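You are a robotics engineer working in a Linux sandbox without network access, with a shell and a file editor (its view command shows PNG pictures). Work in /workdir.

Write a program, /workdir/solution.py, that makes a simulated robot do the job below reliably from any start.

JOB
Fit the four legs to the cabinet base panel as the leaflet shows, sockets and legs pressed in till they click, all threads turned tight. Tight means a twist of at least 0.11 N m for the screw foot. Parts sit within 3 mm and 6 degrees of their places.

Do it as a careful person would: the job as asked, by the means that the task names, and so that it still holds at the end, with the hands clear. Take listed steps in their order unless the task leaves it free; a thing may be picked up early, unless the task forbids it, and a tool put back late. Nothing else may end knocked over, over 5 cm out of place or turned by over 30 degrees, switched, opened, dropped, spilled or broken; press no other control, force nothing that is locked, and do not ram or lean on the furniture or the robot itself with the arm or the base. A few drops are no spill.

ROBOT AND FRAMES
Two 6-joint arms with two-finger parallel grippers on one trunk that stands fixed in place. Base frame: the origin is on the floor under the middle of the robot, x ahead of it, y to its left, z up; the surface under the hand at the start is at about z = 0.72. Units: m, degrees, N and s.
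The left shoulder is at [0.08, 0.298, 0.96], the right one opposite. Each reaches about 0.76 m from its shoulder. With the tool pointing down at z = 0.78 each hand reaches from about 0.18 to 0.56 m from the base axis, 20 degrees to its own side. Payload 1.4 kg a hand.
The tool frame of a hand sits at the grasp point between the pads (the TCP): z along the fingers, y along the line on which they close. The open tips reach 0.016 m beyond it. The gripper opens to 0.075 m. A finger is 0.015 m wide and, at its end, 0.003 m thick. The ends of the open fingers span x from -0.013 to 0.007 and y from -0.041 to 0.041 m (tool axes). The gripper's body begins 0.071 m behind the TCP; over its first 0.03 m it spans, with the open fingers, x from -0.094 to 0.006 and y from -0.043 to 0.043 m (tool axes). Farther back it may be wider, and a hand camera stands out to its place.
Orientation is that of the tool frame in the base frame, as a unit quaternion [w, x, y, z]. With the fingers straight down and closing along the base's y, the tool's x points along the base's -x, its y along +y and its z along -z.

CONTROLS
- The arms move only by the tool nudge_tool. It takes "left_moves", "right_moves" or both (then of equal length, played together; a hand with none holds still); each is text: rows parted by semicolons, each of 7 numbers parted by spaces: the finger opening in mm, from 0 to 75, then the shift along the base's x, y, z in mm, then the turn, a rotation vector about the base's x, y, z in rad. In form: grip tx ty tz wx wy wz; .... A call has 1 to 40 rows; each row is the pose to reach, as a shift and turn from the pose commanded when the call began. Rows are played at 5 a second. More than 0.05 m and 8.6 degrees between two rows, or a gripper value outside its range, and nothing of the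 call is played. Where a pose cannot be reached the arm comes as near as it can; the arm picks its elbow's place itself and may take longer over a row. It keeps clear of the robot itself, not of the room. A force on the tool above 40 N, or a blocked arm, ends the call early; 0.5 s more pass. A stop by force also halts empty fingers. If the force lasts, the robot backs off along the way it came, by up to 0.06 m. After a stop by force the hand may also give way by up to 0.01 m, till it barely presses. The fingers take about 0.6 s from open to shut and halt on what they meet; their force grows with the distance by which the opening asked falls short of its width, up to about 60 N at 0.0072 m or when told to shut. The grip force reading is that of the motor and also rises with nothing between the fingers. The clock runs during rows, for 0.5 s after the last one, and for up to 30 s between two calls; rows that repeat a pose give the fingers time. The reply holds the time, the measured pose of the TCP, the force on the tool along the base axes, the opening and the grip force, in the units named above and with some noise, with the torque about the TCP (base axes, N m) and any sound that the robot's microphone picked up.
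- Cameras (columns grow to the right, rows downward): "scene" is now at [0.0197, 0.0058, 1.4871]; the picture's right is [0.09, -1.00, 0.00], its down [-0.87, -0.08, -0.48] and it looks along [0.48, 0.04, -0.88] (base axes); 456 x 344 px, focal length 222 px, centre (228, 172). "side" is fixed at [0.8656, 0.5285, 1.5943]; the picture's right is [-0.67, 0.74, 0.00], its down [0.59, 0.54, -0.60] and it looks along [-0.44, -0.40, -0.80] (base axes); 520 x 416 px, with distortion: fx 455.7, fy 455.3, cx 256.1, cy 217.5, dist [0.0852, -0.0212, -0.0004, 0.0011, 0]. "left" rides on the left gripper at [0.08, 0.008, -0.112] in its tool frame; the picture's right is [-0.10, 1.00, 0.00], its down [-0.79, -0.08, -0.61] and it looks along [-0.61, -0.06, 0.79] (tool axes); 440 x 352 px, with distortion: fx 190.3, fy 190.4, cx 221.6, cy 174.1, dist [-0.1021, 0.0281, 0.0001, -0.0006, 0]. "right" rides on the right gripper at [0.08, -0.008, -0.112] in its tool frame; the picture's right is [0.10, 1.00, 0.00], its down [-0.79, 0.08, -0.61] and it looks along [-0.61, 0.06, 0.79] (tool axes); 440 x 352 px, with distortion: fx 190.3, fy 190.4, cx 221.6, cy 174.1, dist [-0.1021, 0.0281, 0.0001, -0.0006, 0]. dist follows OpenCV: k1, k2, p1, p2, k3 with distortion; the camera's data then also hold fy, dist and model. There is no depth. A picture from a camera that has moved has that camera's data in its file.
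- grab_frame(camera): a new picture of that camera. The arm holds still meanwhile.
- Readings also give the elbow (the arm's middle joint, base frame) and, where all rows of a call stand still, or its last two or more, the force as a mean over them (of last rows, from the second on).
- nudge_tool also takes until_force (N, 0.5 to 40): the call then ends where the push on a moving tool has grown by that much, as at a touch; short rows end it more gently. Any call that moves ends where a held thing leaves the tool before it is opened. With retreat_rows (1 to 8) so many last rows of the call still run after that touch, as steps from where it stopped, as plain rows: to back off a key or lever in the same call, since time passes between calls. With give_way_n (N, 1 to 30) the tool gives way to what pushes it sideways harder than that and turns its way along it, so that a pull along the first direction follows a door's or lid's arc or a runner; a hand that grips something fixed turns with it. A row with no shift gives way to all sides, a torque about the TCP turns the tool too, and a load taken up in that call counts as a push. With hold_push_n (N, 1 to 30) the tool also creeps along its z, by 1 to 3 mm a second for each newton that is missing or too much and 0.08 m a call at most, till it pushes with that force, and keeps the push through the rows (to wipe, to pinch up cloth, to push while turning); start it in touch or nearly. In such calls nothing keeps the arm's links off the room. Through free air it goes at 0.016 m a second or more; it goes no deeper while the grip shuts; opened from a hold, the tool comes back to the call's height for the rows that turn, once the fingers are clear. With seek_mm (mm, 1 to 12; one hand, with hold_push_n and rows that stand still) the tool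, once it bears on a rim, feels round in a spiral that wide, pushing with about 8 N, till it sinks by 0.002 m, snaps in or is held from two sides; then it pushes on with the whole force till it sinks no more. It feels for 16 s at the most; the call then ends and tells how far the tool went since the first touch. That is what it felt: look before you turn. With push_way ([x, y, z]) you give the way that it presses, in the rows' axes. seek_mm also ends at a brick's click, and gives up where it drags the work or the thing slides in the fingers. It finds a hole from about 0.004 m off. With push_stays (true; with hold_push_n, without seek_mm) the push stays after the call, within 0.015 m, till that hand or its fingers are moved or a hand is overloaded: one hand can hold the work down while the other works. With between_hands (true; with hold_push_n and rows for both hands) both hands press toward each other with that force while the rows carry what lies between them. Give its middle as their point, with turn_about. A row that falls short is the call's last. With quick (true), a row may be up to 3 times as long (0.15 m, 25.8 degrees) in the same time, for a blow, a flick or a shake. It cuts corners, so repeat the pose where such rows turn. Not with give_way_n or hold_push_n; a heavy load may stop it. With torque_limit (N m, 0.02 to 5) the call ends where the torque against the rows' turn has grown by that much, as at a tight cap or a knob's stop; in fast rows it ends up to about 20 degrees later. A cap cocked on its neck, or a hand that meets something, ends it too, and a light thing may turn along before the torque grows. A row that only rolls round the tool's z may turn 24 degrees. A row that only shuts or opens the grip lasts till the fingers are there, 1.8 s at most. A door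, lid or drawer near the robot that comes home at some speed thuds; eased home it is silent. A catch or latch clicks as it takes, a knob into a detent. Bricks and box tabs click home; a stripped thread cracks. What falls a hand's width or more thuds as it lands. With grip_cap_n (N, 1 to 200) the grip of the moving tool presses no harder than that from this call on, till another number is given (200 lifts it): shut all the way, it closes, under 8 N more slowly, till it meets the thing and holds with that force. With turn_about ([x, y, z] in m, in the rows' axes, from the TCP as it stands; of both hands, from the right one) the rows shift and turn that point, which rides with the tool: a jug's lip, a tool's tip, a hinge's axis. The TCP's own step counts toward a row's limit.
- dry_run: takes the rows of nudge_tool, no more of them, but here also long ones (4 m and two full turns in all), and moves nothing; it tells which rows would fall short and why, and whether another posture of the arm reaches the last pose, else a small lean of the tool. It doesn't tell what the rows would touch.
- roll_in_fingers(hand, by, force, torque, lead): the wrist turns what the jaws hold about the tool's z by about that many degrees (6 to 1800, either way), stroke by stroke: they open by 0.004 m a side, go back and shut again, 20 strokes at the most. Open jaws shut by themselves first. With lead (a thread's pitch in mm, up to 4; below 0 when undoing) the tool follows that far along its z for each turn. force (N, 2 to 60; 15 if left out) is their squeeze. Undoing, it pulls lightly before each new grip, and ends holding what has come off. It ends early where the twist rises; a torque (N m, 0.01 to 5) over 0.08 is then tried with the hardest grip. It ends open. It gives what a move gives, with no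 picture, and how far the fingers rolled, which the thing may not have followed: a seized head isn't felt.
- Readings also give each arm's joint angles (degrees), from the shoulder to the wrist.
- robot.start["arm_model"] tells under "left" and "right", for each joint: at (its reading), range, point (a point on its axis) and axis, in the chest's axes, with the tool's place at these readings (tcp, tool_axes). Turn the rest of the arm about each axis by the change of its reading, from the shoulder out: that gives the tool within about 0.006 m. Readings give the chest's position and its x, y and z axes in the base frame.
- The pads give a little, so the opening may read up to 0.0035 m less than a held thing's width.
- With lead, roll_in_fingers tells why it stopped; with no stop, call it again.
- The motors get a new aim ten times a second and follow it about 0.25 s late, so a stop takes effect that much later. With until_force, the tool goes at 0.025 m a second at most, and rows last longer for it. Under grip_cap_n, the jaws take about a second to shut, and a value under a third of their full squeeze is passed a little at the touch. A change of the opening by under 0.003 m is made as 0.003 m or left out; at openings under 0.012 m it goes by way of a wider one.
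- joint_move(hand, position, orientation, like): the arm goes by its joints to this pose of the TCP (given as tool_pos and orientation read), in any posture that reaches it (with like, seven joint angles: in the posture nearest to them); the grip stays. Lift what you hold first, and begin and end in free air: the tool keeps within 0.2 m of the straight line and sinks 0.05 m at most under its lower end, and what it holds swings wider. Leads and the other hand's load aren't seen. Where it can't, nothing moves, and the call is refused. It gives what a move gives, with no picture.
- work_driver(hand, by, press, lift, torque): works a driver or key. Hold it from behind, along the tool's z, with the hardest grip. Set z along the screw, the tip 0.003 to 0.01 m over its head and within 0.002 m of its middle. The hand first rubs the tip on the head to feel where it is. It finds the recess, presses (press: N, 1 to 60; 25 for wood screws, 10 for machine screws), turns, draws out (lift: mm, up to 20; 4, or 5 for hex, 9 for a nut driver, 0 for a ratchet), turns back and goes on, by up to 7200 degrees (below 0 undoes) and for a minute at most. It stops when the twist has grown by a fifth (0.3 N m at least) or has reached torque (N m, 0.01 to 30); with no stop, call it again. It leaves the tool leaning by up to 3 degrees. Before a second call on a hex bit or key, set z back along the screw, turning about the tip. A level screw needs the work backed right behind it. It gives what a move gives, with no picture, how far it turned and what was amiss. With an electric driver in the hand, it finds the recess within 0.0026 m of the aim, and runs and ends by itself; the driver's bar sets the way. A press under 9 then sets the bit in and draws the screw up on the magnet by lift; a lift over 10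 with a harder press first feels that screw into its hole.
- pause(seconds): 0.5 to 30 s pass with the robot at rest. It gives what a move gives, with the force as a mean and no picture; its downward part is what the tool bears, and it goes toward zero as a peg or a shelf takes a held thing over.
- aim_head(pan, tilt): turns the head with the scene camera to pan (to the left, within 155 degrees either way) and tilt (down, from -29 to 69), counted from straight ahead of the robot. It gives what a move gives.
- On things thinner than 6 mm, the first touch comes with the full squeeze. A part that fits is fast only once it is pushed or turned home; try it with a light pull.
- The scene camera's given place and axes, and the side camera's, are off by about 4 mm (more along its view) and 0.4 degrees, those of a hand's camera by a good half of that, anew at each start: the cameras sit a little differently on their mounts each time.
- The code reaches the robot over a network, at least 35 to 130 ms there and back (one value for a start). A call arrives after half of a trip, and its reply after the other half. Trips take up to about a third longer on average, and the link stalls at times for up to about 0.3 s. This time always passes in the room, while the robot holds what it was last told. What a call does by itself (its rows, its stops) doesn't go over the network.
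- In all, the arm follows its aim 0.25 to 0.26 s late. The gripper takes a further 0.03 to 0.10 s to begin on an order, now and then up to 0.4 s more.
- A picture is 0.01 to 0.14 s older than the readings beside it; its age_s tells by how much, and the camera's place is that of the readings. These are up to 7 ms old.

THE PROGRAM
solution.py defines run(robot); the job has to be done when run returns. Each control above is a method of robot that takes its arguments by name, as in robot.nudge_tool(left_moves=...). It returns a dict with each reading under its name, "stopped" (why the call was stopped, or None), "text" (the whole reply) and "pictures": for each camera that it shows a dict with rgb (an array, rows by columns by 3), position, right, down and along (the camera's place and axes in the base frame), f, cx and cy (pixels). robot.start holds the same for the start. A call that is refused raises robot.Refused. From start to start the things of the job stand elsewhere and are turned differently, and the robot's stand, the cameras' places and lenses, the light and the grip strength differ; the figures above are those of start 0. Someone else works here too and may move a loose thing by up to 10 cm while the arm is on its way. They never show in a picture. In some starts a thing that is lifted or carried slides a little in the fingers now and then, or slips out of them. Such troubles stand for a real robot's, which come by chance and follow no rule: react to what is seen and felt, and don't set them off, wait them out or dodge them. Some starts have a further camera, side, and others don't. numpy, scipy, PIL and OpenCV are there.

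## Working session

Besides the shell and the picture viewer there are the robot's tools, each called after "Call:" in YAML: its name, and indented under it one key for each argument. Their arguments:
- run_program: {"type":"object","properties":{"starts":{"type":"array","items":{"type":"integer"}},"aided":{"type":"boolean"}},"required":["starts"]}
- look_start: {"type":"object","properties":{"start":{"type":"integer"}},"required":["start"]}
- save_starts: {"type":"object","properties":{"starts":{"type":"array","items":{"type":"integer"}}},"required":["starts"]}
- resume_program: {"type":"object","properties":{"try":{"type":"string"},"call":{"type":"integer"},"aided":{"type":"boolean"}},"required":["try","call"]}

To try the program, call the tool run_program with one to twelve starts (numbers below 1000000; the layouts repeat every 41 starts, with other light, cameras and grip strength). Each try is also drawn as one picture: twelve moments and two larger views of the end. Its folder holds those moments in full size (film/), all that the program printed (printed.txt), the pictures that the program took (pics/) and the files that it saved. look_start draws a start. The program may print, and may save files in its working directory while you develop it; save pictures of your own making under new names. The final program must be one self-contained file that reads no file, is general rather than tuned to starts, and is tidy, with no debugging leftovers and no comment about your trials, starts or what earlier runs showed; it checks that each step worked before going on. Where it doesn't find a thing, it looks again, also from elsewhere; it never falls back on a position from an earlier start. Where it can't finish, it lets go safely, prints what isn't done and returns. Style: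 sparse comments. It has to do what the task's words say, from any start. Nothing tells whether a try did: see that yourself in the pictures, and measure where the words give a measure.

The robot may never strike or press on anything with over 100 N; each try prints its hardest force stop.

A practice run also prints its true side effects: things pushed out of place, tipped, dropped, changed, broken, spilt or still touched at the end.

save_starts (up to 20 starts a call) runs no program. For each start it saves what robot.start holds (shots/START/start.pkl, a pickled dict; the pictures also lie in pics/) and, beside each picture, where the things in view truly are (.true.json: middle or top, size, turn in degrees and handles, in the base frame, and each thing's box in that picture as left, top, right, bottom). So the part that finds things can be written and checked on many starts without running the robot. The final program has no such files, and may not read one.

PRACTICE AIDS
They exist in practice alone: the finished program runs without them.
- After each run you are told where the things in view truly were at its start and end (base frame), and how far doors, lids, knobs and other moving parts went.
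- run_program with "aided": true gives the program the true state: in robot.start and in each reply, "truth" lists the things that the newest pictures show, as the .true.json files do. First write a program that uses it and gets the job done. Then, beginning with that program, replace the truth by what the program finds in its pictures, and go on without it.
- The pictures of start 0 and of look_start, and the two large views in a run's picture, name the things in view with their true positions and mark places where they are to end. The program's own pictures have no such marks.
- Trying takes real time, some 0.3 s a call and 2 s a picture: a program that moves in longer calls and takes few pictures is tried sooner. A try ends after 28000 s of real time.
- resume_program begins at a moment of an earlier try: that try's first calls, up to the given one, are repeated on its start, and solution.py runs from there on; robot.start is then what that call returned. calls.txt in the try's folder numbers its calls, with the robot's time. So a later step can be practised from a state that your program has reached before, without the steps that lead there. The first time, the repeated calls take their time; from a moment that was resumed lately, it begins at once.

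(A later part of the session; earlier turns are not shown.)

```bash
cd /workdir; cat src/c_view.py
```

```text
# ---------------------------------------------------------------- pictures

def camera_pose(picture):
    U, _, V = np.linalg.svd(np.array([picture['right'], picture['down'], picture['along']], float).T)
    return frame(U @ V, picture['position'])


def sample(image, q):
    flat = q.reshape(-1, q.shape[-2], 2).astype(np.float32)
    out = cv2.remap(image, flat[..., 0], flat[..., 1], cv2.INTER_CUBIC, borderMode=cv2.BORDER_REPLICATE)
    return out.reshape(q.shape[:-1] + image.shape[2:])


class View:
    """A picture with its camera's pose and the part of it that the gripper leaves free."""

    def __init__(self, picture):
        self.rgb = np.asarray(picture['rgb'], np.float32)[..., :3]
        self.grey = self.rgb.mean(2)
        self.tones = np.dstack([self.grey, self.rgb[..., 0] - self.rgb[..., 2]])
        self.focal = np.array([picture['f'], picture.get('fy', picture['f'])], float)
        self.centre = np.array([picture['cx'], picture['cy']], float)
        self.dist = np.array(picture.get('dist', np.zeros(5)), float)
        self.pose = camera_pose(picture)
        self.free = np.zeros(self.grey.shape, np.uint8)
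        self.free[3:-3, 3:-3] = 1
        self.held = []

    @property
    def eye(self):
        return self.pose[:3, 3]

    def pixels(self, P):
        c = (P - self.eye) @ self.pose[:3, :3]
        x, y = np.moveaxis(np.clip(c[..., :2] / np.maximum(c[..., 2:], 1e-3), -5, 5), -1, 0)
        k1, k2, p1, p2, k3 = self.dist
        r2 = x * x + y * y
        f = 1 + r2 * (k1 + r2 * (k2 + r2 * k3))
        return np.stack([x * f + 2 * p1 * x * y + p2 * (r2 + 2 * x * x),
                         y * f + 2 * p2 * x * y + p1 * (r2 + 2 * y * y)], -1) * self.focal + self.centre

    def shows(self, q):
        u, v = np.moveaxis(np.clip(np.round(q), 0, np.array(self.free.shape[::-1]) - 1).astype(int), -1, 0)
        return self.free[v, u] > 0

    def on_level(self, q, z):
        """Where the rays of these pixels meet a level plane."""
        K = np.array([[self.focal[0], 0, self.centre[0]], [0, self.focal[1], self.centre[1]], [0, 0, 1]])
        flat = cv2.undistortPoints(np.asarray(q, float).reshape(-1, 1, 2), K, self.dist)[:, 0]
        ray = rotate(self.pose, np.c_[flat, np.ones(len(flat))])
        return self.eye + ray * (z - self.eye[2]) / np.minimum(ray[:, 2:], -1e-3)

    def cover(self, hulls):
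        """Mask of the convex hulls of groups of points."""
        mask = np.zeros_like(self.free)
        for P in hulls:
            cv2.fillConvexPoly(mask, cv2.convexHull(np.round(self.pixels(P) * 8).astype(np.int32)), 1, shift=3)
        return mask

    def cover_body(self, body):
        return self.cover([carry(body.pose, s.corners()) for s in body.shape.solids])

    def block_gripper(self, tool, opening):
        hulls = [np.array([[x, y, z] for x in (0.004, -0.094) for y in (-0.052, 0.052) for z in (-0.056, -0.1)])]
        for side in (-1, 1):
            slices = finger_slices(opening, side)
            hulls += [np.vstack(pair) for pair in zip(slices, slices[1:])]
        mask = self.cover([carry(tool, P) for P in hulls])
        mask[np.flatnonzero(mask.any(1)).max() - 40:] = 1
        self.free[cv2.dilate(mask, np.ones((5, 5), np.uint8)) > 0] = 0

    def normals(self, P, tangent, outward):
        q = self.pixels(P)
        n = unit(self.pixels(P + 1e-4 * tangent) - q)[..., ::-1] * [1, -1]
        return q, n * np.where(dot(self.pixels(P + 1e-4 * outward) - q, n) < 0, -1, 1)[..., None]

    def visible(self, edges, others):
        keep = self.shows(self.pixels(edges[0]))
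        for body in others + self.held:
            keep &= ~body.hides(edges[0] + 0.003 * unit(self.eye - edges[0]), self.eye, -0.0005)
        return [a[keep] for a in edges]

    def match(self, edges, reach):
        """Look across each model edge for the one in the picture."""
        P, tangent, outward, style, weight = edges
        if not len(P):
            return Match(self, P, P[:, :2], P[:, :2], weight, weight)
        q, n = self.normals(P, tangent, outward)
        step = 0.25 if reach < 5 else 0.75
        span = round(0.75 / step)
        offsets = np.arange(-round(reach / step) - span, round(reach / step) + span + 1) * step
        line = q[:, None] + n[:, None] * offsets[:, None]
        along = (n[:, ::-1] * [1, -1])[:, None]
        profile = sum(sample(self.tones, line + k * along) for k in (-1, 0, 1)) / 3
        rise, offsets = profile[:, 2 * span:] - profile[:, :-2 * span], offsets[span:-span]
        rise = np.where(style.any(1)[:, None], dot(rise, style[:, None]), np.hypot(rise[..., 0], 0.5 * rise[..., 1]))
        rise = rise / (2 + 0.02 * profile[:, span:-span, 0].min(1, keepdims=True))
        inner = rise[:, 1:-1]
        peak = (inner >= rise[:, :-2]) & (inner >= rise[:, 2:]) & self.shows(line[:, span + 1:-span - 1])
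        merit = peak * np.sqrt(np.maximum(inner, 0)) * (1 - 0.5 * (offsets[1:-1] / reach) ** 2)
        rows, best = np.arange(len(P)), merit.argmax(1) + 1
        a, b, c = (rise[rows, best + k] for k in (-1, 0, 1))
        found = offsets[best] + step * np.clip(0.5 * (a - c) / np.minimum(a - 2 * b + c, -1e-6), -1, 1)
        strength = (merit.max(1) > 0) * np.clip(b / 2 - 0.3, 0, 1)
        return Match(self, P, n, q + n * found[:, None], weight, strength)


class Match:
    def __init__(self, view, P, normal, target, weight, strength):
        self.view, self.P, self.normal, self.target = view, P, normal, target
        self.weight, self.strength = weight, strength

    def misses(self, P):
        return dot(self.view.pixels(P) - self.target, self.normal)

    def linear(self, P, pivot, scale):
        """Misses in pixels, their slopes for a nudge of the points about the pivot, and robust weights."""
        miss = self.misses(P)
        slope = np.stack([self.misses(P + 1e-5 * e) - miss for e in np.eye(3)], 1) / 1e-5
        weight = self.weight * self.strength / (1 + (miss / scale) ** 2) ** 2
        return miss, np.c_[slope, np.cross(P - pivot, slope)], weight

    def unswollen(self, P, pivot, scale):
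        """The same, allowing for an outline that shows a little wider or narrower all round."""
        miss, J, w = self.linear(P, pivot, scale)
        part = (1 - (1 + w.sum() * (SWELL / EDGE_NOISE) ** 2) ** -0.5) * w / (w.sum() + 1e-9)
        return miss - part @ miss, J - part @ J, w

    def support(self, scale=0.8):
        """Summed weight of the samples that lie on an edge, and of all of them."""
        on = self.strength * np.exp(-0.5 * (self.misses(self.P) / scale) ** 2)
        return np.array([dot(self.weight, on), self.weight.sum()])


EDGE_NOISE, SWELL = 0.9, 0.3


def close_to(guess, across, height, tilt, spun=3 * RAD):
    return lambda pose: gap(guess, pose) / [across, across, height, tilt, tilt, spun]


def fit_body(body, views, others, prior=None, reaches=(4, 3, 2, 2)):
    """Move the body onto its edges in the views. prior(pose) gives misses in units of their spread."""
    prior = prior or close_to(body.pose, 0.01, 0.01, 20 * RAD, 40 * RAD)
    for reach in reaches:
        matches = [v.match(v.visible(body.edges(v.eye), others), reach) for v in views]
        local = [carry(inv(body.pose), m.P) for m in matches]
        for scale in (reach / 1.5, reach / 2.5):
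            miss = prior(body.pose)
            J = np.stack([prior(nudged(body.pose, 1e-5 * e)) - miss for e in np.eye(6)], 1) / 1e-5
            H, g = J.T @ J + np.diag([1e3] * 3 + [3] * 3), J.T @ miss
            for m, P in zip(matches, local):
                miss, J, w = m.unswollen(carry(body.pose, P), body.pose[:3, 3], scale)
                H, g = H + J.T @ (J * w[:, None]) / EDGE_NOISE ** 2, g + J.T @ (w * miss) / EDGE_NOISE ** 2
            body.pose = nudged(body.pose, -np.linalg.solve(H, g))
    return support(body, views, others)


def support(body, views, others):
    return sum(v.match(v.visible(body.edges(v.eye), others), 2).support() for v in views)


def share(held):
    """The part of an outline that was found, given its support."""
    return held[0] / max(held[1], 20)


def true_mount(picture, mount, opening):
    """The camera's pose in the tool frame, corrected by where it sees the fingers."""
    view, (P, *rest) = View(picture), finger_edges(opening)
    view.pose, offset = mount, np.zeros(3)
    for reach in (10, 7, 4, 3, 2):
        match = view.match([P + offset] + rest, reach)
        for scale in (reach / 1.5, reach / 3):
            miss, J, w = match.linear(P + offset, offset, scale)
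            J = J[:, :3]
            offset -= np.linalg.solve(J.T @ (J * w[:, None]) + np.eye(3) / 0.004 ** 2, J.T @ (w * miss) + offset / 0.004 ** 2)
    return shift(*-offset) @ mount


def edge_maps(view, blur):
    """For 16 directions, how well each pixel passes for a signed edge, then for an edge of either sign."""
    tones = cv2.GaussianBlur(view.tones, (0, 0), blur)
    gx, gy = (cv2.Sobel(tones, cv2.CV_32F, *d) / 8 for d in ((1, 0), (0, 1)))
    floor = (1 + 0.015 * tones[..., 0]) ** 2
    grey = np.sqrt(gx[..., 0] ** 2 + gy[..., 0] ** 2 + floor)
    both = np.sqrt(grey ** 2 + 0.25 * (gx[..., 1] ** 2 + gy[..., 1] ** 2))
    signed, either = [], []
    for c, s, _ in ring(16):
        rise = c * gx + s * gy
        signed.append(np.maximum(rise[..., 0] / grey, 0) ** 4)
        either.append((np.hypot(rise[..., 0], 0.5 * rise[..., 1]) / both) ** 4)
    maps = np.array(signed + either, np.float32) - np.repeat([0.25, 0.3], 16).astype(np.float32)[:, None, None]
    return maps * view.free


def search_body(shape, rotations, views, others, middle, extent, keep):
    """Try the shape in all these rotations with its middle around a point; the best distinct poses."""
    steps = [np.arange(-e, e + 1e-6, 0.002) for e in extent]
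    places = middle + np.stack(np.meshgrid(*steps), -1).reshape(-1, 3)
    poses = frame(rotations, middle - rotations @ shape.middle)
    total = np.zeros((len(poses), len(places)), np.float32)
    for view in views:
        if not hasattr(view, 'maps'):
            view.maps = edge_maps(view, 1.0)
        scale = view.focal[0] / np.linalg.norm(middle - view.eye)
        cell = max(1, round(0.002 * scale))
        slide = np.round((view.pixels(places) - view.pixels(middle)) / cell).astype(int)
        low, size = slide.min(0), np.ptp(slide, axis=0) + 1
        P, tangent, outward, style, weight = shape.edges(carry(inv(poses), view.eye))
        best = np.argsort(-weight * (1 + np.arange(weight.shape[1]) % 2), 1)[:, :int((weight > 0).sum(1).max() * 0.6)]
        P, tangent, outward, style, weight = (a[np.arange(len(poses))[:, None], best]
                                              for a in (P, tangent, outward, style, weight))
        P = carry(poses, P)
        q, n = view.normals(P, rotate(poses, tangent), rotate(poses, outward))
        for body in others + view.held:
            if body.distance(middle) < 0.08:
                weight = weight * ~body.hides(P, view.eye, 0.004)
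        heading = np.arctan2(n[..., 1], n[..., 0]) + np.pi * (style[..., 0] < 0)
        kind = np.round(heading / (np.pi / 8)).astype(int) % 16 + 16 * ~style.any(-1)
        pad = 40 + int(np.abs(slide).max())
        maps = np.pad(view.maps[:, ::cell, ::cell], ((0, 0), (pad, pad), (pad, pad)))
        windows = np.lib.stride_tricks.sliding_window_view(maps, size[::-1], (1, 2))
        at = np.clip(np.round(q / cell).astype(int) + low + pad, 0, np.array(windows.shape[2:0:-1]) - 1)
        index = (slide[:, 1] - low[1]) * size[0] + slide[:, 0] - low[0]
        for i, w in enumerate(weight.astype(np.float32)):
            total[i] += (w @ windows[kind[i], at[i, :, 1], at[i, :, 0]].reshape(len(w), -1))[index]
    poses[:, :3, 3] += places[total.argmax(1)] - middle
    found = []
    for i in np.argsort(-total.max(1)):
        if all(unlike(shape, poses[i], other.pose) for other in found):
            found.append(Body(shape, poses[i]))
        if len(found) == keep:
            break
    return found


def unlike(shape, A, B, distance=0.008, angle=20 * RAD):
    twisted = shape is SOCKET and abs(dot(A[:3, 0], B[:3, 0])) < np.cos(1.3 * angle)
    return twisted or np.linalg.norm(A[:3, 3] - B[:3, 3]) > distance or angle_between(A[:3, 2], B[:3, 2]) > angle
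```

```bash
cd /workdir; cat src/h_survey.py
```

```text
# ---------------------------------------------------------------- finding the parts

def rotations_of(shape):
    R = leaning(ball_of_axes(12 * RAD, 180 * RAD))
    return (R[:, None] @ spin(np.arange(0, 180, 15) * RAD)[:, :3, :3]).reshape(-1, 3, 3) if shape is SOCKET else R


def merit(held):
    return held[0] - 0.3 * held[1]


def can_rest(rig, body):
    """Whether a part could be there: in a slot or seat, or else borne by things that it does not sink into."""
    if any(part.distance(body.middle) < 0.002 for part in rig.parts):
        return False
    slots = [rig.calibration.slab(i).pose @ slot for i in (1, 2) for shape, slot in BOARD_SLOTS if shape is body.shape]
    if any(not unlike(body.shape, body.pose, pose) for pose in slots + [seat.pose for seat in rig.open_seats(body.shape)]):
        return True
    gaps = np.min([body.surface[:, 2] - rig.calibration.table] + [other.distance(body.surface) for other in rig.bodies()], 0)
    props = (body.surface[gaps < 0.006] - body.middle)[:, :2]
    return gaps.min() > -0.005 and len(props) > 0 and (props @ ring(12)[:, :2].T).max(0).min() > -0.008


def bead_marks(leg, view):
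    """From 0 to 1, how plainly rings show where the bead of a leg would be."""
    toward = unit(carry(inv(leg.pose), view.eye) * [1, 1, 0])
    P = TUBE * rotate(spin(np.linspace(-0.9, 0.9, 24)), toward) + np.linspace(*BEAD, 9)[:, None, None] * UP
    q = view.pixels(carry(leg.pose, P))
    bands = np.log(sample(view.grey, q) + 8).reshape(9, 4, 6).mean(2)
    return np.clip(np.abs(np.diff(bands, 2, axis=0)).mean() / 0.015 - 0.6, 0, 1) * view.shows(q).all()


def fit_resting(body, views, others):
    """Fit a body, exactly upright or level if it is nearly so. Gives its merit, or zero if it does not show."""
    held = fit_body(body, views, others)
    upright = abs(body.axis[2]) > np.cos(4 * RAD)
    if upright or (body.shape is LEG and abs(body.axis[2]) < np.sin(9 * RAD)):
        way = unit(body.axis * ([0, 0, 1] if upright else [1, 1, 0]))
        body.pose = swing(np.cross(body.axis, way), body.middle) @ body.pose
        held = fit_body(body, views, others, close_to(body.pose, 0.003, 0.003, 0.1 * RAD), (3, 2, 2))
    if body.shape is not LEG:
        return merit(held) * (share(held) > 0.42)
    marks = sum(bead_marks(body, view) for view in views)
    return (merit(held) + 12 * marks) * (share(held) > (0.45 if marks > 0.7 else 0.7))


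def tell_ends(leg, views, others):
    """The best readings of a leg's outline: either end on top, and anywhere along its axis."""
    def worth(body):
        return merit(support(body, views, others)) + 12 * sum(bead_marks(body, view) for view in views)

    readings = []
    for pose in (leg.pose, leg.pose @ shift(z=-LEG_LENGTH) @ FLIPPED):
        readings.append(max((Body(LEG, pose @ shift(z=z)) for z in np.arange(-0.024, 0.025, 0.002)), key=worth))
    return readings


def likeliest(rig, bodies, views):
    """Merit and body of the best among these, once fitted, that can rest where it is."""
    merits = [fit_resting(body, views, rig.bodies()) for body in bodies]
    return max([(10, None)] + [(m, body) for m, body in zip(merits, bodies) if m > 10 and can_rest(rig, body)], key=lambda o: o[0])


def recognise(rig, views, place):
    """The missing part that best explains the edges around a place, or None. A leg may lie beside its shadow."""
    others, bodies = rig.bodies(), []
    for shape in rig.missing():
        extent = np.array([0.024, 0.024, 0.016]) * (1.5 if shape is LEG else 1)
        for way in [0 * UP] + (list(ring(5)) if shape is LEG else []):
            middle = place + 0.04 * way + (extent[2] - 0.012) * UP
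            found = search_body(shape, rotations_of(shape), views, others, middle, extent, 3 if shape is LEG else 6)
            if shape is LEG:
                found = tell_ends(max(found, key=lambda leg: merit(fit_body(leg, views, others))), views, others)
            bodies += found
    return likeliest(rig, bodies, views)[1]


def inspect(rig, place):
    """Look at a place from two or three sides and note the part there, if any."""
    arm, others = rig.nearest_arm(place), rig.bodies()
    views = [arm.look_at(place, 0.2)]
    dark, odd = Scan(views[0], rig.calibration).spots(rig.area, rig.parts)
    place = next((spot for _, spot in dark + odd if np.linalg.norm(spot - place) < 0.04), place)
    views.append(arm.look_at(place, 0.2, views))
    body = recognise(rig, views, place)
    if body and (body.shape is LEG or share(support(body, views, others)) < 0.6):
        views.append(arm.look_at(body.middle, 0.18, views, body.axis if body.shape is LEG else None))
        body = likeliest(rig, tell_ends(body, views, others) if body.shape is LEG else [body], views)[1]
    if body and share(support(body, views[-1:], others)) > 0.35:
        under = [i for i, slab in enumerate(rig.calibration.slabs()) if slab.distance(body.middle - 0.03 * UP) < 0]
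        rig.parts.append(Part(body.shape, body.pose, rig.calibration, *under[:1]))


def check_places(rig, slab, places):
    """Note the parts that stand at these (shape, pose on the slab) places."""
    calibration, views = rig.calibration, []
    for aim, distance in ((0.5, 0.3), (1, 0.25)):
        target = carry(calibration.slab(slab).pose, np.mean([T[:3, 3] for _, T in places], 0))
        target[1] = aim * target[1] + (1 - aim) * calibration.slab(0).middle[1]
        views.append(rig.nearest_arm(target).look_at(target, distance, views, slab=slab))
    for shape, local in sorted(places, key=lambda place: -place[1][2, 3]):
        part = Part(shape, calibration.slab(slab).pose @ local, calibration, slab)
        if shape in rig.missing() and all(other.distance(part.middle) > 0 for other in rig.parts):
            held = fit_body(part, views, rig.bodies(), close_to(part.pose, 0.0015, 0.0005, 0.1 * RAD))
            if share(held) > 0.33:
                rig.parts.append(part)


def follow_up(rig, scan, least):
    """Inspect the spots of a scan, strongest first, while parts are missing."""
    tried = []
    while rig.missing() and len(tried) < 10:
        dark, odd = scan.spots(rig.area, rig.parts)
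        spots = [(s / 1.3, place) for s, place in odd]
        if rig.missing() != [LEG]:
            spots = dark + spots
        spots = [place for s, place in spots if s > least and all(np.linalg.norm(place - t) > 0.035 for t in tried)]
        if not spots:
            return
        tried.append(spots[0])
        inspect(rig, spots[0])


def survey(rig):
    """Look, more closely each round, until all twelve parts are known."""
    for effort in range(4):
        if effort == 2:
            rig.parts = [part for part in rig.parts if part.seat is not None]
        scan = rig.overview()
        if effort == 2 or not rig.parts:
            for slab in (1, 2):
                check_places(rig, slab, BOARD_SLOTS)
        follow_up(rig, scan, 1.2 if effort else 1.6)
        if effort == 1 and rig.missing():
            for seat in next((seats for seats in map(rig.open_seats, SET_HEIGHT) if seats), []):
                check_places(rig, 0, [(seat.shape, seat.local)])
        if effort == 3:
            for y, x in ((y, x) for y in np.arange(-0.6, 0.7, 0.24) for x in (0.33, 0.58)):
                place = np.array([x, y, rig.calibration.table])
                if rig.missing() and inside(rig.area, place) > -0.05:
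                    follow_up(rig, Scan(rig.nearest_arm(place).look_at(place, 0.3), rig.calibration), 1.4)
        if not rig.missing():
            break
    rig.unsure = False
```

```bash
cd /workdir; cat src/d_calib.py src/e_arm.py
```

```text
# ---------------------------------------------------------------- calibration

class Calibration:
    """One Gaussian estimate of the table's height, the three slabs' places and the errors of head and arms.

    An arm's error is: mount (6), joint offsets (6), sag (6), tool (6) and a rest that fades as it moves (6).
    """

    HEAD, ARMS = slice(10, 16), {'left': slice(16, 46), 'right': slice(46, 76)}
    REST = np.repeat([0.001, 0.2 * RAD], 3)
    SHAPES = (PANEL, BOARD, BOARD)

    def __init__(self, table):
        arm = np.diag(np.r_[np.repeat([0.004, 0.7 * RAD], 3), np.array([0.5, 0.6, 0.7, 3.5, 2.5, 3]) * RAD,
                            np.array([0.03, 0.05, 0.1, 0.3, 0.3, 0.2]) * RAD, np.repeat([0.0015, 0.3 * RAD], 3), self.REST])
        # With the hand pointing down the fingertips read about right, so the mount makes up for the wrist's offsets.
        arm[:2] += np.array([[0.245, 0, 0], [0, -0.1, -0.045]]) @ arm[9:12]
        self.x, self.cov = np.zeros(76), np.diag(np.r_[0.002, np.zeros(9), np.repeat([0.005, 0.4 * RAD], 3), np.zeros(60)] ** 2)
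        for k in self.ARMS.values():
            self.x[k][12:18], self.cov[k, k] = np.array([0, 0.02, 0.07, 0.35, 0.25, 0]) * RAD, arm @ arm.T
        self.x[0] = table
        self.known = [False] * 3

    @property
    def table(self):
        return self.x[0]

    def slab(self, i):
        x, y, yaw = self.x[1 + 3 * i:4 + 3 * i]
        c, s, z = np.cos(yaw), np.sin(yaw), self.table + self.SHAPES[i].length
        return Body(self.SHAPES[i], np.array([[c, -s, 0, x], [s, c, 0, y], [0, 0, 1, z], [0, 0, 0, 1]]))

    def slabs(self):
        return [self.slab(i) for i in range(3) if self.known[i]]

    def loosen(self, i, distance, angle):
        k = np.arange(1 + 3 * i, 4 + 3 * i)
        self.cov[k, k] += np.array([distance, distance, angle]) ** 2

    def place_slab(self, i, place):
        self.x[1 + 3 * i:4 + 3 * i], self.known[i] = place, True
        self.loosen(i, 0.008, 3 * RAD)

    def fade(self, side, travel):
        k = np.arange(self.ARMS[side].stop - 6, self.ARMS[side].stop)
        keep = np.exp(-travel / 0.15)
        self.x[k] *= keep
        self.cov[k] *= keep
        self.cov[:, k] *= keep
        self.cov[k, k] += (1 - keep ** 2) * self.REST ** 2

    def jolt(self, side, times=2):
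        """Allow for the arm having been bent by a load."""
        k = np.arange(self.ARMS[side].stop - 6, self.ARMS[side].stop)
        self.cov[k, k] += (times * self.REST) ** 2

    def true_pose(self, side, chain, read):
        e = self.x[self.ARMS[side]]
        _, points, axes = chain.forward(chain.inverse(read))
        slip = e[6:12] + e[12:18] * chain.gravity(read, points, axes)
        links = swing(axes * slip[..., None], points)
        T = read @ nudged(np.eye(4), e[18:24])
        for i in range(5, -1, -1):
            T = links[..., i, :, :] @ T
        return nudged(shift(*e[:3]) @ swing(e[3:6], chain.base) @ T, e[24:])

    def read_pose(self, side, chain, true):
        read = true
        for _ in range(3):
            read = true @ inv(self.true_pose(side, chain, read)) @ read
        return read

    def arm_slopes(self, side, chain, read, pivot):
        """How the state nudges the hand about the pivot."""
        def about(points, axes):
            return np.c_[np.cross(axes, pivot - points), axes].T

        _, points, axes = chain.forward(chain.inverse(read))
        R, p, eye, slide = read[:3, :3].T, read[:3, 3], np.eye(3), np.eye(6)[:, :3]
        joints = about(points, axes)
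        slopes = np.zeros((6, 76))
        slopes[:, self.ARMS[side]] = np.c_[slide, about(chain.base, eye), joints, joints * chain.gravity(read, points, axes),
                                           slide @ R.T, about(p, R), slide, about(p, eye)]
        return slopes

    def absorb(self, view, locate, slopes, others):
        """Fit the slabs, with the parts seated on the panel, in a view that locate() poses. Gives each slab's support."""
        def slab_slopes(i):
            moves = np.zeros((6, 76))
            moves[2, 0] = moves[0, 1 + 3 * i] = moves[1, 2 + 3 * i] = moves[5, 3 + 3 * i] = 1
            moves[:3, 3 + 3 * i] = np.cross(UP, pivot - self.slab(i).pose[:3, 3])
            return moves - slopes

        def matched(i, reach):
            pose = self.slab(i).pose
            edges = view.visible(self.slab(i).edges(view.eye), others + [self.slab(k) for k in used if k != i])
            if reach > 5:
                edges = [a[np.abs(carry(inv(pose), edges[0])[:, :2] / self.SHAPES[i].half).max(1) > 0.99] for a in edges]
            if i == 0:
                moved = pose @ inv(panel.pose)
                more = [(carry(moved, P), tangent, outward, style, 0.4 * weight) for P, tangent, outward, style, weight in riders]
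                edges = [np.concatenate(column) for column in zip(edges, *more)]
            return view.match(edges, reach)

        def descend(start, reaches):
            self.x = start
            for reach in reaches:
                locate()
                matches = {i: matched(i, reach) for i in used}
                local = {i: carry(inv(self.slab(i).pose), matches[i].P) for i in used}
                for scale in (reach / 2, reach / 4):
                    H, g = np.zeros((76, 76)), np.zeros(76)
                    for i, m in matches.items():
                        miss, J, w = m.linear(carry(self.slab(i).pose, local[i]), pivot, scale)
                        J, w = J @ slab_slopes(i), w / max(EDGE_NOISE, scale) ** 2
                        H, g = H + J.T @ (J * w[:, None]), g + J.T @ (w * (J @ (self.x - prior) - miss))
                    cov = np.linalg.solve(np.eye(76) + self.cov @ H, self.cov)
                    self.x = prior + cov @ g
                    locate()
            held = {i: matched(i, 2).support() for i in used}
            return sum(held.values()), held, self.x, (cov + cov.T) / 2

        prior, pivot, panel = self.x.copy(), view.eye.copy(), self.slab(0)
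        riders = [view.visible(part.edges(view.eye), [panel] + [other for other in others if other is not part])
                  for part in others if part.seat is not None]
        used = [i for i in range(3) if self.known[i]]
        doubt = {}
        for i in used:
            m = matched(i, 2)
            J = m.linear(m.P, pivot, 1)[1] @ slab_slopes(i)
            if len(J) > 10:
                doubt[i] = np.sqrt(np.percentile(dot(J @ self.cov, J), 80))
        used = list(doubt)
        while used:
            widest = np.clip(3 * max(doubt[i] for i in used), 3, 27)
            reaches = [r for r in widest * 0.6 ** np.arange(6) if r > 2.5] + [2, 2]
            best = descend(prior, reaches)
            for k in range(12 if widest > 6 else 4):
                if best[0][0] < 0.7 * best[0][1]:
                    guess = np.random.default_rng(k).multivariate_normal(prior, (1 + k % 3) * self.cov, check_valid='ignore')
                    best = max(best, descend(guess, reaches), key=lambda b: b[0][0])
            found = {i: on / (total + 1e-6) for i, (on, total) in best[1].items()}
            worst = min(used, key=found.get)
            if found[worst] > 0.45 and best[0][0] > 0.62 * best[0][1]:
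                self.x, self.cov = best[2:]
                locate()
                return {i: best[1].get(i, doubt[i]) for i in doubt}
            used.remove(worst)
            doubt[worst] = best[1][worst]
        self.x = prior
        locate()
        return doubt


def find_slabs(view, table):
    """Place and heading of the panel and the two boards in a picture of the whole table."""
    def best(shape, tone, taken):
        cell, centre = 0.004, np.array([0.48, 0.0])
        grid = np.stack(np.meshgrid(*[np.arange(-0.8, 0.8, cell)] * 2, indexing='ij'), -1)
        a, b = np.round(shape.half / cell).astype(int)
        found = (-np.inf, None)
        for yaw in np.arange(0, 180, 3) * RAD:
            P = grid @ turn(yaw * UP)[:2, :2].T + centre
            top = sample(tone, view.pixels(np.dstack([P, np.full(P.shape[:2], table + shape.length)])))
            along = [cv2.blur(top, (2 * b - 3, 2)), cv2.blur(top, (2, 2 * a - 3))]
            sides = np.array([np.roll(along[k], -s * (h - 2), k) - np.roll(along[k], -s * (h + 2), k)
                              for k, h in enumerate((a, b)) for s in (-1, 1)])
            score = np.sqrt(np.maximum(sides, 0)).sum(0) + 0.05 * cv2.blur(top, (2 * b, 2 * a))
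            score[(np.abs(P - centre) > [0.22, 0.66]).any(-1)] = -np.inf
            for place in taken:
                score[np.linalg.norm(P - place[:2], axis=-1) < 0.17] = -np.inf
            k = np.unravel_index(score.argmax(), score.shape)
            found = max(found, (score[k], np.r_[P[k], yaw]), key=lambda f: f[0])
        return found[1]

    colour = view.rgb.max(2) - view.rgb.min(2)
    places = [best(PANEL, view.grey - colour, [])]
    for _ in range(2):
        place = best(BOARD, view.tones[..., 1], places)
        if dot(place[:2] - places[0][:2], np.array([-np.sin(place[2]), np.cos(place[2])])) < 0:
            place[2] += np.pi
        places.append(place)
    return places[:1] + sorted(places[1:], key=lambda place: -place[1])


# ---------------------------------------------------------------- arms

class Setback(Exception):
    """A step did not work; the job goes on after a new look."""


OPEN = 0.075
FLIPPED = spin(np.pi, 1)
ROBOT_BED = Body(Shape('bed', [Solid((0.3, 0.46), -0.3, 0)], [loop(ring(4), 0, 1)], ANY), shift(-0.135, 0, 0.875))


def blend(A, B, f):
    return nudged(A, np.multiply.outer(f, gap(A, B)))


def step_sizes(poses):
    """Distance and angle from each pose to the next."""
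    cos = (np.einsum('nij,nij->n', poses[1:, :3, :3], poses[:-1, :3, :3]) - 1) / 2
    return np.linalg.norm(np.diff(poses[:, :3, 3], axis=0), axis=1), np.arccos(np.clip(cos, -1, 1))


class Arm:
    def __init__(self, rig, side):
        self.rig, self.side, start = rig, side, rig.robot.start
        self.chain = Chain(start['arm_model'][side], np.array(start['chest position']))
        self.outward = 1 if side == 'left' else -1
        self.given_mount = inv(self.read) @ camera_pose(start['pictures'][side])
        self.mount = true_mount(start['pictures'][side], self.given_mount, self.opening)
        self.grip, self.held, self.parked = OPEN, None, False

    @property
    def read(self):
        return frame(from_quaternion(self.reading('orientation')), self.reading('tool_pos'))

    @property
    def pose(self):
        return self.rig.calibration.true_pose(self.side, self.chain, self.read)

    @property
    def opening(self):
        return self.reading('gripper_width')

    def reading(self, name):
        return np.array(self.rig.last[f'{self.side}_{name}'], float)

    def to_read(self, pose):
        return self.rig.calibration.read_pose(self.side, self.chain, pose)

    def joints(self, pose):
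        return self.chain.inverse(self.to_read(pose))

    def strain(self, pose):
        """Cost of a posture, high near the joints' limits and infinite beyond them."""
        slack = self.chain.slack(self.joints(pose)) / RAD
        return np.where(slack > 0, np.maximum(1 - slack / 25, 0) ** 2 + 3 * np.maximum(1 - slack / 5, 0), np.inf)

    def outline(self):
        points = hand_points(max(self.grip, self.opening))
        return np.vstack([points, self.held.surface]) if self.held else points

    def play(self, reads, grips=None, start=None, **options):
        """Run poses (as the arm reads them) as the rows of one call, counted from start or from where it is."""
        before = self.read
        start = before if start is None else start
        grips = np.broadcast_to(self.grip if grips is None else grips, len(reads))
        rows = '; '.join(' '.join(f'{v:.5f}' for v in (1000 * g, *gap(start, T) * np.repeat([1000, 1], 3)))
                         for T, g in zip(reads, grips))
        reply = self.rig.call('nudge_tool', **{f'{self.side}_moves': rows}, **options)
        self.grip, self.parked = float(grips[-1]), False
        moved = gap(before, self.read)
        self.rig.calibration.fade(self.side, np.linalg.norm(moved[:3]) + 0.15 * np.linalg.norm(moved[3:]))
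        if self.held and self.opening < 0.75 * WIDTH[self.held.shape]:
            name, self.held = self.held.shape.name, None
            raise Setback(f'the {name} slipped out of the fingers')
        return reply

    def paced(self, reads, step, angle):
        """Rows along a path that keep to these steps, hurry no joint and end softly, lest the links swing."""
        path = np.array([self.read, *reads])
        counts = (np.max(np.divide(step_sizes(path), [[step], [angle]]), 0) * 3 + 1).astype(int)
        path = np.vstack([path[:1]] + [blend(A, B, np.arange(1, n + 1) / n) for A, B, n in zip(path, path[1:], counts)])
        joints = np.abs(np.diff(self.chain.inverse(path), axis=0)).max(1)
        effort = np.r_[0, np.cumsum(np.max(np.divide([*step_sizes(path), joints], [[step], [angle], [9 * RAD]]), 0) + 1e-9)]
        marks = effort[-1] - np.r_[0, 0.12, 0.5, np.arange(1.2, effort[-1])]
        at = np.interp(marks[marks > 0][::-1], effort, np.arange(len(path))) - 1e-9
        return [blend(path[int(k)], path[int(k) + 1], k % 1) for k in np.maximum(at, 0)]

    def follow(self, reads, step=0.045, angle=8 * RAD, grip=None, **options):
        while len(reads):
            rows = self.paced(reads, step, angle)
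            count = min(40, np.sum(np.cumsum(step_sizes(np.array([self.read] + rows))[1]) < 172 * RAD))
            reply = self.play(rows[:count], grip, **options)
            reads = [] if reply['stopped'] else rows[count:]
        return reply

    def line(self, *poses, **options):
        return self.follow(self.to_read(np.array(poses)), **options)

    def settle(self, pose, within=0.0007):
        for _ in range(3):
            miss = gap(self.pose, pose)
            if np.linalg.norm(miss[:3] * [1, 1, 0.5]) < within and np.linalg.norm(miss[3:]) < 0.6 * RAD:
                break
            self.line(blend(self.pose, pose, 0.7 if np.linalg.norm(miss[:3]) < 0.002 else 1), step=0.02)

    def set_grip(self, opening, **options):
        return self.play([self.read], opening, **options)

    def route(self, goal):
        """Joint-space path to the goal that keeps clear of everything, by way of raised postures if need be."""
        def raised(q, k):
            return np.clip(q + np.array([0, -9, 0, 9, 0, 0]) * k * RAD, *self.chain.LIMITS)

        def clearance(q):
            tools = self.rig.calibration.true_pose(self.side, self.chain, self.chain.forward(q)[0])
            return self.rig.headroom(carry(tools, outline)).min(-1)

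        outline = self.outline()
        first, last = self.chain.inverse(self.read), self.joints(goal)
        ends = clearance(np.array([first, last])) - 0.003
        best = (-np.inf, None)
        for a, b in ((0, 0), (1, 0), (0, 1), (1, 1), (2, 1), (1, 2), (2, 2), (3, 3), (4, 4)):
            stops = [first] + [raised(q, k) for q, k in ((first, a), (last, b)) if k] + [last]
            path = np.vstack([np.linspace(p, q, int(np.abs(q - p).max() / (2 * RAD)) + 2)[1:] for p, q in zip(stops, stops[1:])])
            away = np.abs(path[:, None] - [first, last]).max(-1)
            spare = (clearance(path) - np.minimum((ends + 0.04 * away).min(1), 0.025)).min()
            best = max(best, (spare, path), key=lambda option: option[0])
            if spare > 0:
                break
        if best[0] < -0.015:
            raise Setback('no clear way for the hand')
        return self.chain.forward(best[1])[0]

    def travel(self, goal, grip=None):
        for other in self.rig.arms:
            if other is not self:
                other.park()
        reply = self.follow(self.route(goal), grip=grip)
        if np.linalg.norm(self.pose[:3, 3] - goal[:3, 3]) > 0.02:
            raise Setback(f"the {self.side} hand stopped on its way ({reply['stopped']})")

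    def park(self):
        if not self.parked:
            self.parked = True
            try:
                self.travel(shift(*self.chain.base + [0.05, 0.19 * self.outward, 0.04]) @ spin(self.outward * 70 * RAD) @ FLIPPED)
            finally:
                self.parked = True

    def snap(self):
        """Take a picture and refine the calibration with the slabs in it."""
        calibration = self.rig.calibration
        view = View(self.rig.call('grab_frame', camera=self.side)['pictures'][self.side])
        read = view.pose @ inv(self.given_mount)

        def locate():
            view.tool = calibration.true_pose(self.side, self.chain, read)
            view.pose = view.tool @ self.mount
            view.held = [Body(self.held.shape, view.tool @ self.held.pose)] if self.held else []

        locate()
        view.block_gripper(view.tool, self.opening)
        slopes = calibration.arm_slopes(self.side, self.chain, read, view.eye)
        view.support = calibration.absorb(view, locate, slopes, self.rig.parts)
        return view

    def look(self, slab=None):
        """A view in which the given slab is found, if need be some way off."""
        calibration = self.rig.calibration
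        before = calibration.x.copy(), calibration.cov.copy()
        for doubt, least in ((0, 0.6), (0.004, 0.6), (0.012, 0.5)):
            if doubt:
                calibration.loosen(slab, doubt, 8 * doubt)
                calibration.jolt(self.side)
            view = self.snap()
            if slab not in view.support or share(view.support[slab]) > least:
                return view
            calibration.x, calibration.cov = before[0].copy(), before[1].copy()
        raise Setback(f'the {calibration.SHAPES[slab].name} is not where it was')

    def viewpoint(self, target, distance, earlier, along):
        """Cost and tool pose for seeing a point ahead of the fingertips, from another side than the earlier views."""
        axes = leaning(ball_of_axes(12 * RAD, 48 * RAD))[:, None]
        tools = (frame(axes) @ spin(np.arange(0, 360, 15) * RAD) @ FLIPPED).reshape(-1, 4, 4)
        sight = rotate(tools @ self.mount, unit(np.array([0, -0.42, 1])))
        tools[:, :3, 3] = target - distance * sight - rotate(tools, self.mount[:3, 3])
        cost = self.strain(tools) + ((angle_between(sight, -UP) - 25 * RAD) / (20 * RAD)) ** 2
        cost += 0.3 * np.abs(self.joints(tools) - self.chain.inverse(self.read))[:, 3:].max(1)
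        for view in earlier:
            cost += 4 * np.maximum(1 - angle_between(sight, target - view.eye) / (40 * RAD), 0)
        if along is not None:
            cost += 8 * np.maximum(1 - np.abs(dot(sight, along)) / 0.6, 0)
        best = np.argsort(cost)[:250]
        room = self.rig.headroom(carry(tools[best], self.outline())).min(1)
        cost = np.where(room > 0.02, cost[best], np.inf)
        for body in self.rig.bodies():
            if body.distance(target) > 0.012:
                cost += 3 * body.hides(target + 0 * sight[best], target - distance * sight[best])
        return cost.min(), tools[best[cost.argmin()]]

    def look_at(self, target, distance, earlier=(), along=None, slab=None):
        for farther in (1, 1.15, 1.35, 1.7):
            cost, tool = self.viewpoint(target, distance * farther, earlier, along)
            if np.isfinite(cost):
                self.travel(tool, OPEN)
                return self.look(slab)
        raise Setback('no place to look from')
```

```bash
cd /workdir; cat src/f_scan.py src/g_rig.py src/i_plan.py
```

```text
# ---------------------------------------------------------------- telling things from the table

def disc(radius):
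    return cv2.getStructuringElement(cv2.MORPH_ELLIPSE, (2 * max(1, round(radius)) + 1,) * 2)


def blur(image, size):
    return cv2.GaussianBlur(image.astype(np.float32), (0, 0), size)


def background(tones, surface, spread, scale):
    """The tones of a plain surface as they would be with nothing on it."""
    usual = np.median(tones[surface], 0) if surface.any() else np.zeros(2)
    plain = surface & (np.abs(tones - usual) < [0.4, 0.15]).all(-1)
    for size in (0.06 * scale, 0.035 * scale):
        smooth = usual + blur((tones - usual) * plain[..., None], size) / (blur(plain, size)[..., None] + 1e-6)
        plain &= np.linalg.norm(tones - smooth, axis=-1) < 1.5 * spread
    return smooth


class Scan:
    """A picture read against the bare table and the slabs."""

    def __init__(self, view, calibration):
        self.view, self.table, self.slabs = view, calibration.table, calibration.slabs()
        pixels = np.stack(np.indices(view.grey.shape)[::-1], -1)
        P = self.ground = view.on_level(pixels, self.table).reshape(*view.grey.shape, 3)
        self.scale = view.focal[0] / (1.15 * (view.eye[2] - self.table))
        self.tones = blur(np.dstack([np.log(view.grey + 8), view.tones[..., 1] / (view.grey + 8)]), 0.002 * self.scale)
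        self.from_slabs = np.min([slab.distance(P) for slab in self.slabs], 0)
        panel = self.slabs[0]
        self.region = (view.free > 0) & (np.abs(P[..., :2] - [0.48, 0]) < [0.28, 0.95]).all(-1)
        self.region &= (angle_between(view.eye - P, UP) < 55 * RAD) & ~ROBOT_BED.hides(P, view.eye, -0.01)
        self.region &= (P[..., 0] < carry(panel.pose, PANEL.corners)[:, 0].max() + 0.035) | (np.abs(P[..., 1] - panel.middle[1]) > 0.25)
        self.bare = ~np.any([self.around(view.cover_body(slab), 0.003) for slab in self.slabs], 0)

    def around(self, mask, distance):
        return cv2.dilate(mask.astype(np.uint8), disc(distance * self.scale)) > 0

    def free_area(self):
        """Lines (normal, offset) that bound the plain table top on the left and the right."""
        near = self.region & self.bare & (self.from_slabs < 0.12)
        miss = self.tones - np.median(self.tones[near], 0)
        plain = self.region & ((np.abs(miss + [0.1, 0]) < [0.65, 0.13]).all(-1) | ~self.bare)
        labels = cv2.connectedComponents(cv2.morphologyEx(plain.astype(np.uint8), cv2.MORPH_OPEN, disc(0.012 * self.scale)))[1]
        main = np.bincount(labels[near & (labels > 0)]).argmax()
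        hull = cv2.convexHull(self.ground[labels == main][:, :2].astype(np.float32))
        corners = cv2.approxPolyDP(hull, 0.006, True)[:, 0].astype(float)
        normals = unit(np.roll(corners, -1, 0) - corners)[:, ::-1] * [1, -1]
        normals *= np.sign(dot(normals, corners - corners.mean(0)))[:, None]
        return np.c_[normals, dot(normals, corners)][np.abs(normals[:, 1]) > 0.5]

    def spots(self, area, parts):
        """Strength and place of what may be a part: first the dark things, then those of any tone."""
        view = self.view
        region = self.region & (inside(area, self.ground) > 0.008)
        region &= ~self.around(sum((view.cover_body(part) for part in parts + view.held), 0 * view.free), 0.005)
        holes = [carry(slab.pose, slot[:3, 3] * [1, 1, 0] + HOLE[shape] * ring(16))
                 for slab in self.slabs[1:] for shape, slot in BOARD_SLOTS]
        region &= view.cover(holes) == 0
        miss = self.tones - background(self.tones, region & self.bare, 0.06, self.scale)
        dark = region * np.clip(-miss[..., 0] - 1.5 * np.abs(miss[..., 1]), 0, 1)
        shade = np.where(miss[..., 0] < 0, 0.7 * np.exp(-self.from_slabs / 0.02), 0)
        odd = (region & self.bare) * (np.linalg.norm(miss, axis=-1) - shade - 0.04)
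        for slab, spread in zip(self.slabs, (0.08, 0.25, 0.25)):
            top = region & ~self.around(view.cover([carry(slab.pose, slab.shape.corners[4:])]) == 0, 0.003)
            miss = self.tones - background(self.tones, top, spread, self.scale)
            odd[top] = 0.7 * (np.linalg.norm(miss, axis=-1) - spread)[top]
        return (self.peaks(blur(dark, 0.011 * self.scale) / 0.35),
                self.peaks(blur(np.clip(odd, 0, 0.3), 0.016 * self.scale) / 0.05))

    def peaks(self, score):
        found = []
        for row, column in np.argwhere((score >= cv2.dilate(score, disc(0.025 * self.scale))) & (score > 1)):
            place = self.view.on_level([column, row], self.table + 0.022)[0]
            for slab in self.slabs:
                above = self.view.on_level([column, row], slab.pose[2, 3] + 0.018)[0]
                if (np.abs(carry(inv(slab.pose), above)[:2]) < slab.shape.half).all():
                    place = above
            found.append((score[row, column], place))
        return sorted(found, key=lambda spot: -spot[0])


def inside(area, P):
    return (area[:, 2] - P[..., :2] @ area[:, :2].T).min(-1)


class Rig:
    """The robot with what it knows of the table."""

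    def __init__(self, robot):
        self.robot, self.last = robot, robot.start
        self.calibration = Calibration(0.72)
        self.parts, self.area, self.unsure, self.clicks = [], None, True, 0
        self.arms = [Arm(self, 'left'), Arm(self, 'right')]

    def call(self, name, **arguments):
        reply = getattr(self.robot, name)(**arguments)
        if 'left_tool_pos' in reply:
            self.last = reply
        self.clicks += any(sound in str(reply.get('heard')) for sound in ('snap', 'click'))
        return reply

    def bodies(self, but=None):
        return self.calibration.slabs() + [part for part in self.parts if part is not but]

    def missing(self):
        known = [body.shape for body in self.parts + [arm.held for arm in self.arms if arm.held]]
        return [shape for shape in SET_HEIGHT if known.count(shape) < 4]

    def nearest_arm(self, place):
        return min(self.arms, key=lambda arm: np.linalg.norm((place - arm.chain.base)[:2]))

    def open_seats(self, shape):
        """The places still to be filled with parts of this shape."""
        filled = [part.seat for part in self.parts if part.shape is shape]
        panel = self.calibration.slab(0).pose
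        return [Part(shape, panel @ shift(*at + SET_HEIGHT[shape] * UP), self.calibration, 0, seat)
                for seat, at in enumerate(PANEL.seats) if seat not in filled]

    def clearance(self, P, but=None):
        """Distance of points from the table and all that is known to stand on it."""
        height = P[..., 2] - self.calibration.table
        room = np.minimum(height, ROBOT_BED.distance(P))
        if self.area is None:
            return room
        low, high = P.reshape(-1, 3).min(0), P.reshape(-1, 3).max(0)
        for body in self.bodies(but):
            middle, reach = body.middle, body.shape.radius + 0.04
            if np.linalg.norm(middle - np.clip(middle, low, high)) < reach:
                near = (np.abs(P - middle) < reach).all(-1)
                room[near] = np.minimum(room[near], body.distance(P[near]))
        panel = self.calibration.slab(0)
        foot = panel.surface[:, 0].max() + 0.015
        leaflet = np.maximum.reduce([0.92 * (foot - P[..., 0]) + 0.39 * height, height - 0.28,
                                     np.abs(P[..., 1] - panel.middle[1]) - 0.31])
        return np.minimum.reduce([room, leaflet, np.maximum(inside(self.area, P), height - 0.10)])

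    def headroom(self, P):
        """Clearance for a hand on its way, which stays high while parts are unaccounted for."""
        return np.minimum(self.clearance(P), P[..., 2] - self.calibration.table - (0.085 if self.missing() else 0.025))

    def overview(self):
        """A scan of the whole table with the arms out of the way."""
        for arm in self.arms:
            arm.park()
        if np.abs(np.array(self.last['head pan, tilt']) - [0, 60]).max() > 1:
            self.call('aim_head', pan=0, tilt=60)
        calibration = self.calibration
        view = View(self.call('grab_frame', camera='scene')['pictures']['scene'])
        given, slopes = view.pose, np.eye(76)[calibration.HEAD]

        def locate():
            view.pose = nudged(given, calibration.x[calibration.HEAD])

        def lost(least):
            view.support = calibration.absorb(view, locate, slopes, self.parts)
            return [i for i in range(3) if i not in view.support or share(view.support[i]) < least]

        locate()
        for i in range(3):
            calibration.loosen(i, 0.002, 1 * RAD)
        moved = lost(0.55)
        if moved:
            places = find_slabs(view, calibration.table)
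            for i in moved:
                calibration.place_slab(i, places[i])
            if 0 in lost(0.4):
                raise Setback('the panel cannot be made out')
        scan = Scan(view, calibration)
        self.area = scan.free_area()
        return scan


# ---------------------------------------------------------------- planning grasps

PAD = np.array([-0.003, 0.0, 0.006])
AZIMUTHS, PITCHES = np.arange(0, 360, 10) * RAD, np.arange(-175, 181, 5) * RAD
GRIP_DEPTH = {SOCKET: (0.008, 0.012), LEG: (0.018, 0.067), FOOT: (0.0005, 0.0115)}
REST_TILTS = {SOCKET: (0, 88), LEG: (0, 90), FOOT: (0, 55, 90)}
SPARE, HOVER = 0.016, 0.04


def grasp(shape, azimuth, pitch):
    """The tool's pose in the part's frame; the fingers close across the part's axis."""
    depth = np.interp(np.abs(pitch), [60 * RAD, 120 * RAD], GRIP_DEPTH[shape])
    return shift(z=-depth) @ spin(azimuth) @ FLIPPED @ spin(-np.asarray(pitch), 1) @ shift(*-PAD)


GRASPS = {shape: grasp(shape, AZIMUTHS[None], PITCHES[:, None]) for shape in SET_HEIGHT}


def backed(tool, distance):
    """The tool drawn back as nearly upward as the open fingers allow."""
    closing = tool[..., :3, 1]
    return frame(p=distance * unit(UP - closing * closing[..., 2:])) @ tool


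def hand_cost(arm, body, tools, mover, heights=(0, 0.015, 0.045)):
    """Cost of these tool poses at a body, with the way to them; the mover is the part that the body stands for."""
    tilt = angle_between(tools[..., :3, 2], -UP)
    near = np.linalg.norm((body.middle - arm.chain.base)[:2]) < 0.8
    cost = np.where(near & (tilt < 62 * RAD), (tilt / (45 * RAD)) ** 2, np.inf)
    live = np.isfinite(cost)
    if live.any():
        cost[live] += np.maximum(*(arm.strain(backed(tools[live], h)) for h in (0, heights[-1])))
    spare = np.full(cost.shape, np.inf)
    for h, wider in [(0, 0)] + [(h, SPARE) for h in heights]:
        live = np.isfinite(cost) & (spare > 0)
        if live.any():
            points = hand_points(WIDTH[body.shape] + wider)
            P = carry(backed(tools[live], h), points)
            room = arm.rig.clearance(P, mover)
            if wider:
                room = np.minimum(room, body.distance(P))
            spare[live] = np.minimum(spare[live], (room - 0.001 - 0.08 * np.clip(0.004 - points[:, 2], 0, 0.1)).min(-1))
    return cost + np.where(spare > 0, 0.6 * np.maximum(1 - spare / 0.004, 0), np.inf)


def grasp_costs(rig, body, mover):
    """For each arm, the cost of every grasp (pitch by azimuth) of the body."""
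    way = np.vstack([body.surface, body.surface + 0.02 * UP])
    blocked = body is not mover and any(p.distance(way).min() < 0.004 for p in rig.parts if p is not mover and p.seat is None)
    return np.array([hand_cost(arm, body, body.pose @ GRASPS[body.shape], mover) for arm in rig.arms]) + (np.inf if blocked else 0)


def paired(pick, put):
    """Cost of taking and setting down with one grasp, by spin of the goal, arm, pitch and azimuth."""
    return np.array([pick + np.roll(put, -k, -1) for k in range(len(AZIMUTHS))])


def seat_spins(shape):
    """Cost of each spin of a part in its seat: a socket's dowels allow two."""
    return np.where((shape is not SOCKET) | (np.abs(np.sin(AZIMUTHS)) < 1e-6), 0, np.inf)


class Move:
    """The cheapest way to bring a part to a goal with one grasp."""

    def __init__(self, rig, part, goal, pick, put, spins):
        cost = paired(pick, put) + spins[:, None, None, None]
        k, a, i, j = np.unravel_index(cost.argmin(), cost.shape)
        self.cost, self.arm, self.part, self.hold = cost.min(), rig.arms[a], part, GRASPS[part.shape][i, j]
        self.goal = Part(part.shape, goal.pose @ spin(AZIMUTHS[k]), rig.calibration, goal.slab, goal.seat)


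def free_spots(rig, mover):
    """Roomy places on the table in easy reach: of each arm, and of both."""
    grid = np.stack(np.meshgrid(np.arange(0.26, 0.62, 0.015), np.arange(-0.65, 0.65, 0.015), rig.calibration.table), -1).reshape(-1, 3)
    room = np.min([body.distance(grid + 0.01 * UP) for body in rig.bodies(mover)] + [inside(rig.area, grid) - 0.03], 0)
    cramp = np.where(room > 0.045, 3 * np.maximum(0.1 - room, 0), np.inf)
    reach = [np.abs(np.linalg.norm((grid - arm.chain.base)[:, :2], axis=1) - 0.33) + 0.1 * np.abs(grid[:, 1] - arm.chain.base[1])
             for arm in rig.arms]
    return [grid[(cramp + r).argmin()] for r in reach + [np.maximum(*reach)]]


def resting(rig, shape, spot, tilt=0.0, heading=0.0):
    pose = spin(heading) @ spin(tilt, 1)
    lowest = rotate(pose @ spin(AZIMUTHS), shape.corners)[..., 2].min()
    return Part(shape, shift(*spot - rotate(pose, shape.middle) * [1, 1, 0] - lowest * UP) @ pose, rig.calibration)


def detour(rig, part, pick, put=None):
    """A move that sets the part down where it can be taken for the goal with these grasp costs, or None."""
    shape, spots, n = part.shape, free_spots(rig, part), len(AZIMUTHS)
    upright = [grasp_costs(rig, resting(rig, shape, spot), part) for spot in spots]
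    for tilt in REST_TILTS[shape]:
        moves = []
        for spot, standing in zip(spots, upright):
            for heading in AZIMUTHS[::4] if tilt else [0]:
                rest = resting(rig, shape, spot, tilt * RAD, heading)
                costs = grasp_costs(rig, rest, part) if tilt else standing
                onward = np.zeros(n)
                if put is not None:
                    direct = paired(costs, put).min((1, 2, 3))
                    onward = np.array([(np.roll(direct, k) + seat_spins(shape)).min() for k in range(n)])
                if tilt:
                    onward = np.minimum(onward, 5 + min(paired(costs, other).min() for other in upright))
                moves.append(Move(rig, part, rest, pick, costs, onward))
        best = min(moves, key=lambda move: move.cost)
        if np.isfinite(best.cost):
            return best
    return None


def plan(rig, shape):
    """The next move for this shape: far seats first, each with the part that suits the whole best."""
    parts = [part for part in rig.parts if part.shape is shape and part.seat is None]
    seats = sorted(rig.open_seats(shape), key=lambda s: -np.linalg.norm((s.middle - rig.nearest_arm(s.middle).chain.base)[:2]))
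    seats = seats[:len(parts)]
    picks = [grasp_costs(rig, part, part) for part in parts]
    puts = [[grasp_costs(rig, seat, part) for part in parts] for seat in seats]
    moves = [[Move(rig, part, seat, pick, put, seat_spins(shape)) for part, pick, put in zip(parts, picks, row)]
             for seat, row in zip(seats, puts)]

    def price(move):
        return min(move.cost, 7) + 2 * np.linalg.norm(move.part.middle - move.goal.middle)

    order = min(permutations(range(len(parts)), len(seats)), key=lambda o: sum(price(row[k]) for row, k in zip(moves, o)))
    for row, costs, k in zip(moves, puts, order):
        if row[k].cost < 7:
            return row[k]
        if np.isfinite(costs[k]).any():
            options = [move for move in (detour(rig, parts[k], picks[k], costs[k]), row[k]) if move and np.isfinite(move.cost)]
            if options:
                return options[0]
    direct = min((move for row in moves for move in row), key=lambda move: move.cost, default=None)
    if direct and np.isfinite(direct.cost):
        return direct
    targets = [body.middle for body in seats + [part for part, pick in zip(parts, picks) if not np.isfinite(pick).any()]]
    for part in rig.parts:
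        if part.seat is None and any(0 < np.linalg.norm(part.middle - target) < 0.11 for target in targets):
            move = detour(rig, part, grasp_costs(rig, part, part))
            if move:
                return move
    rig.parts = [part for part in rig.parts if part not in parts]
    raise Setback(f'no {shape.name} can be brought to its place')
```

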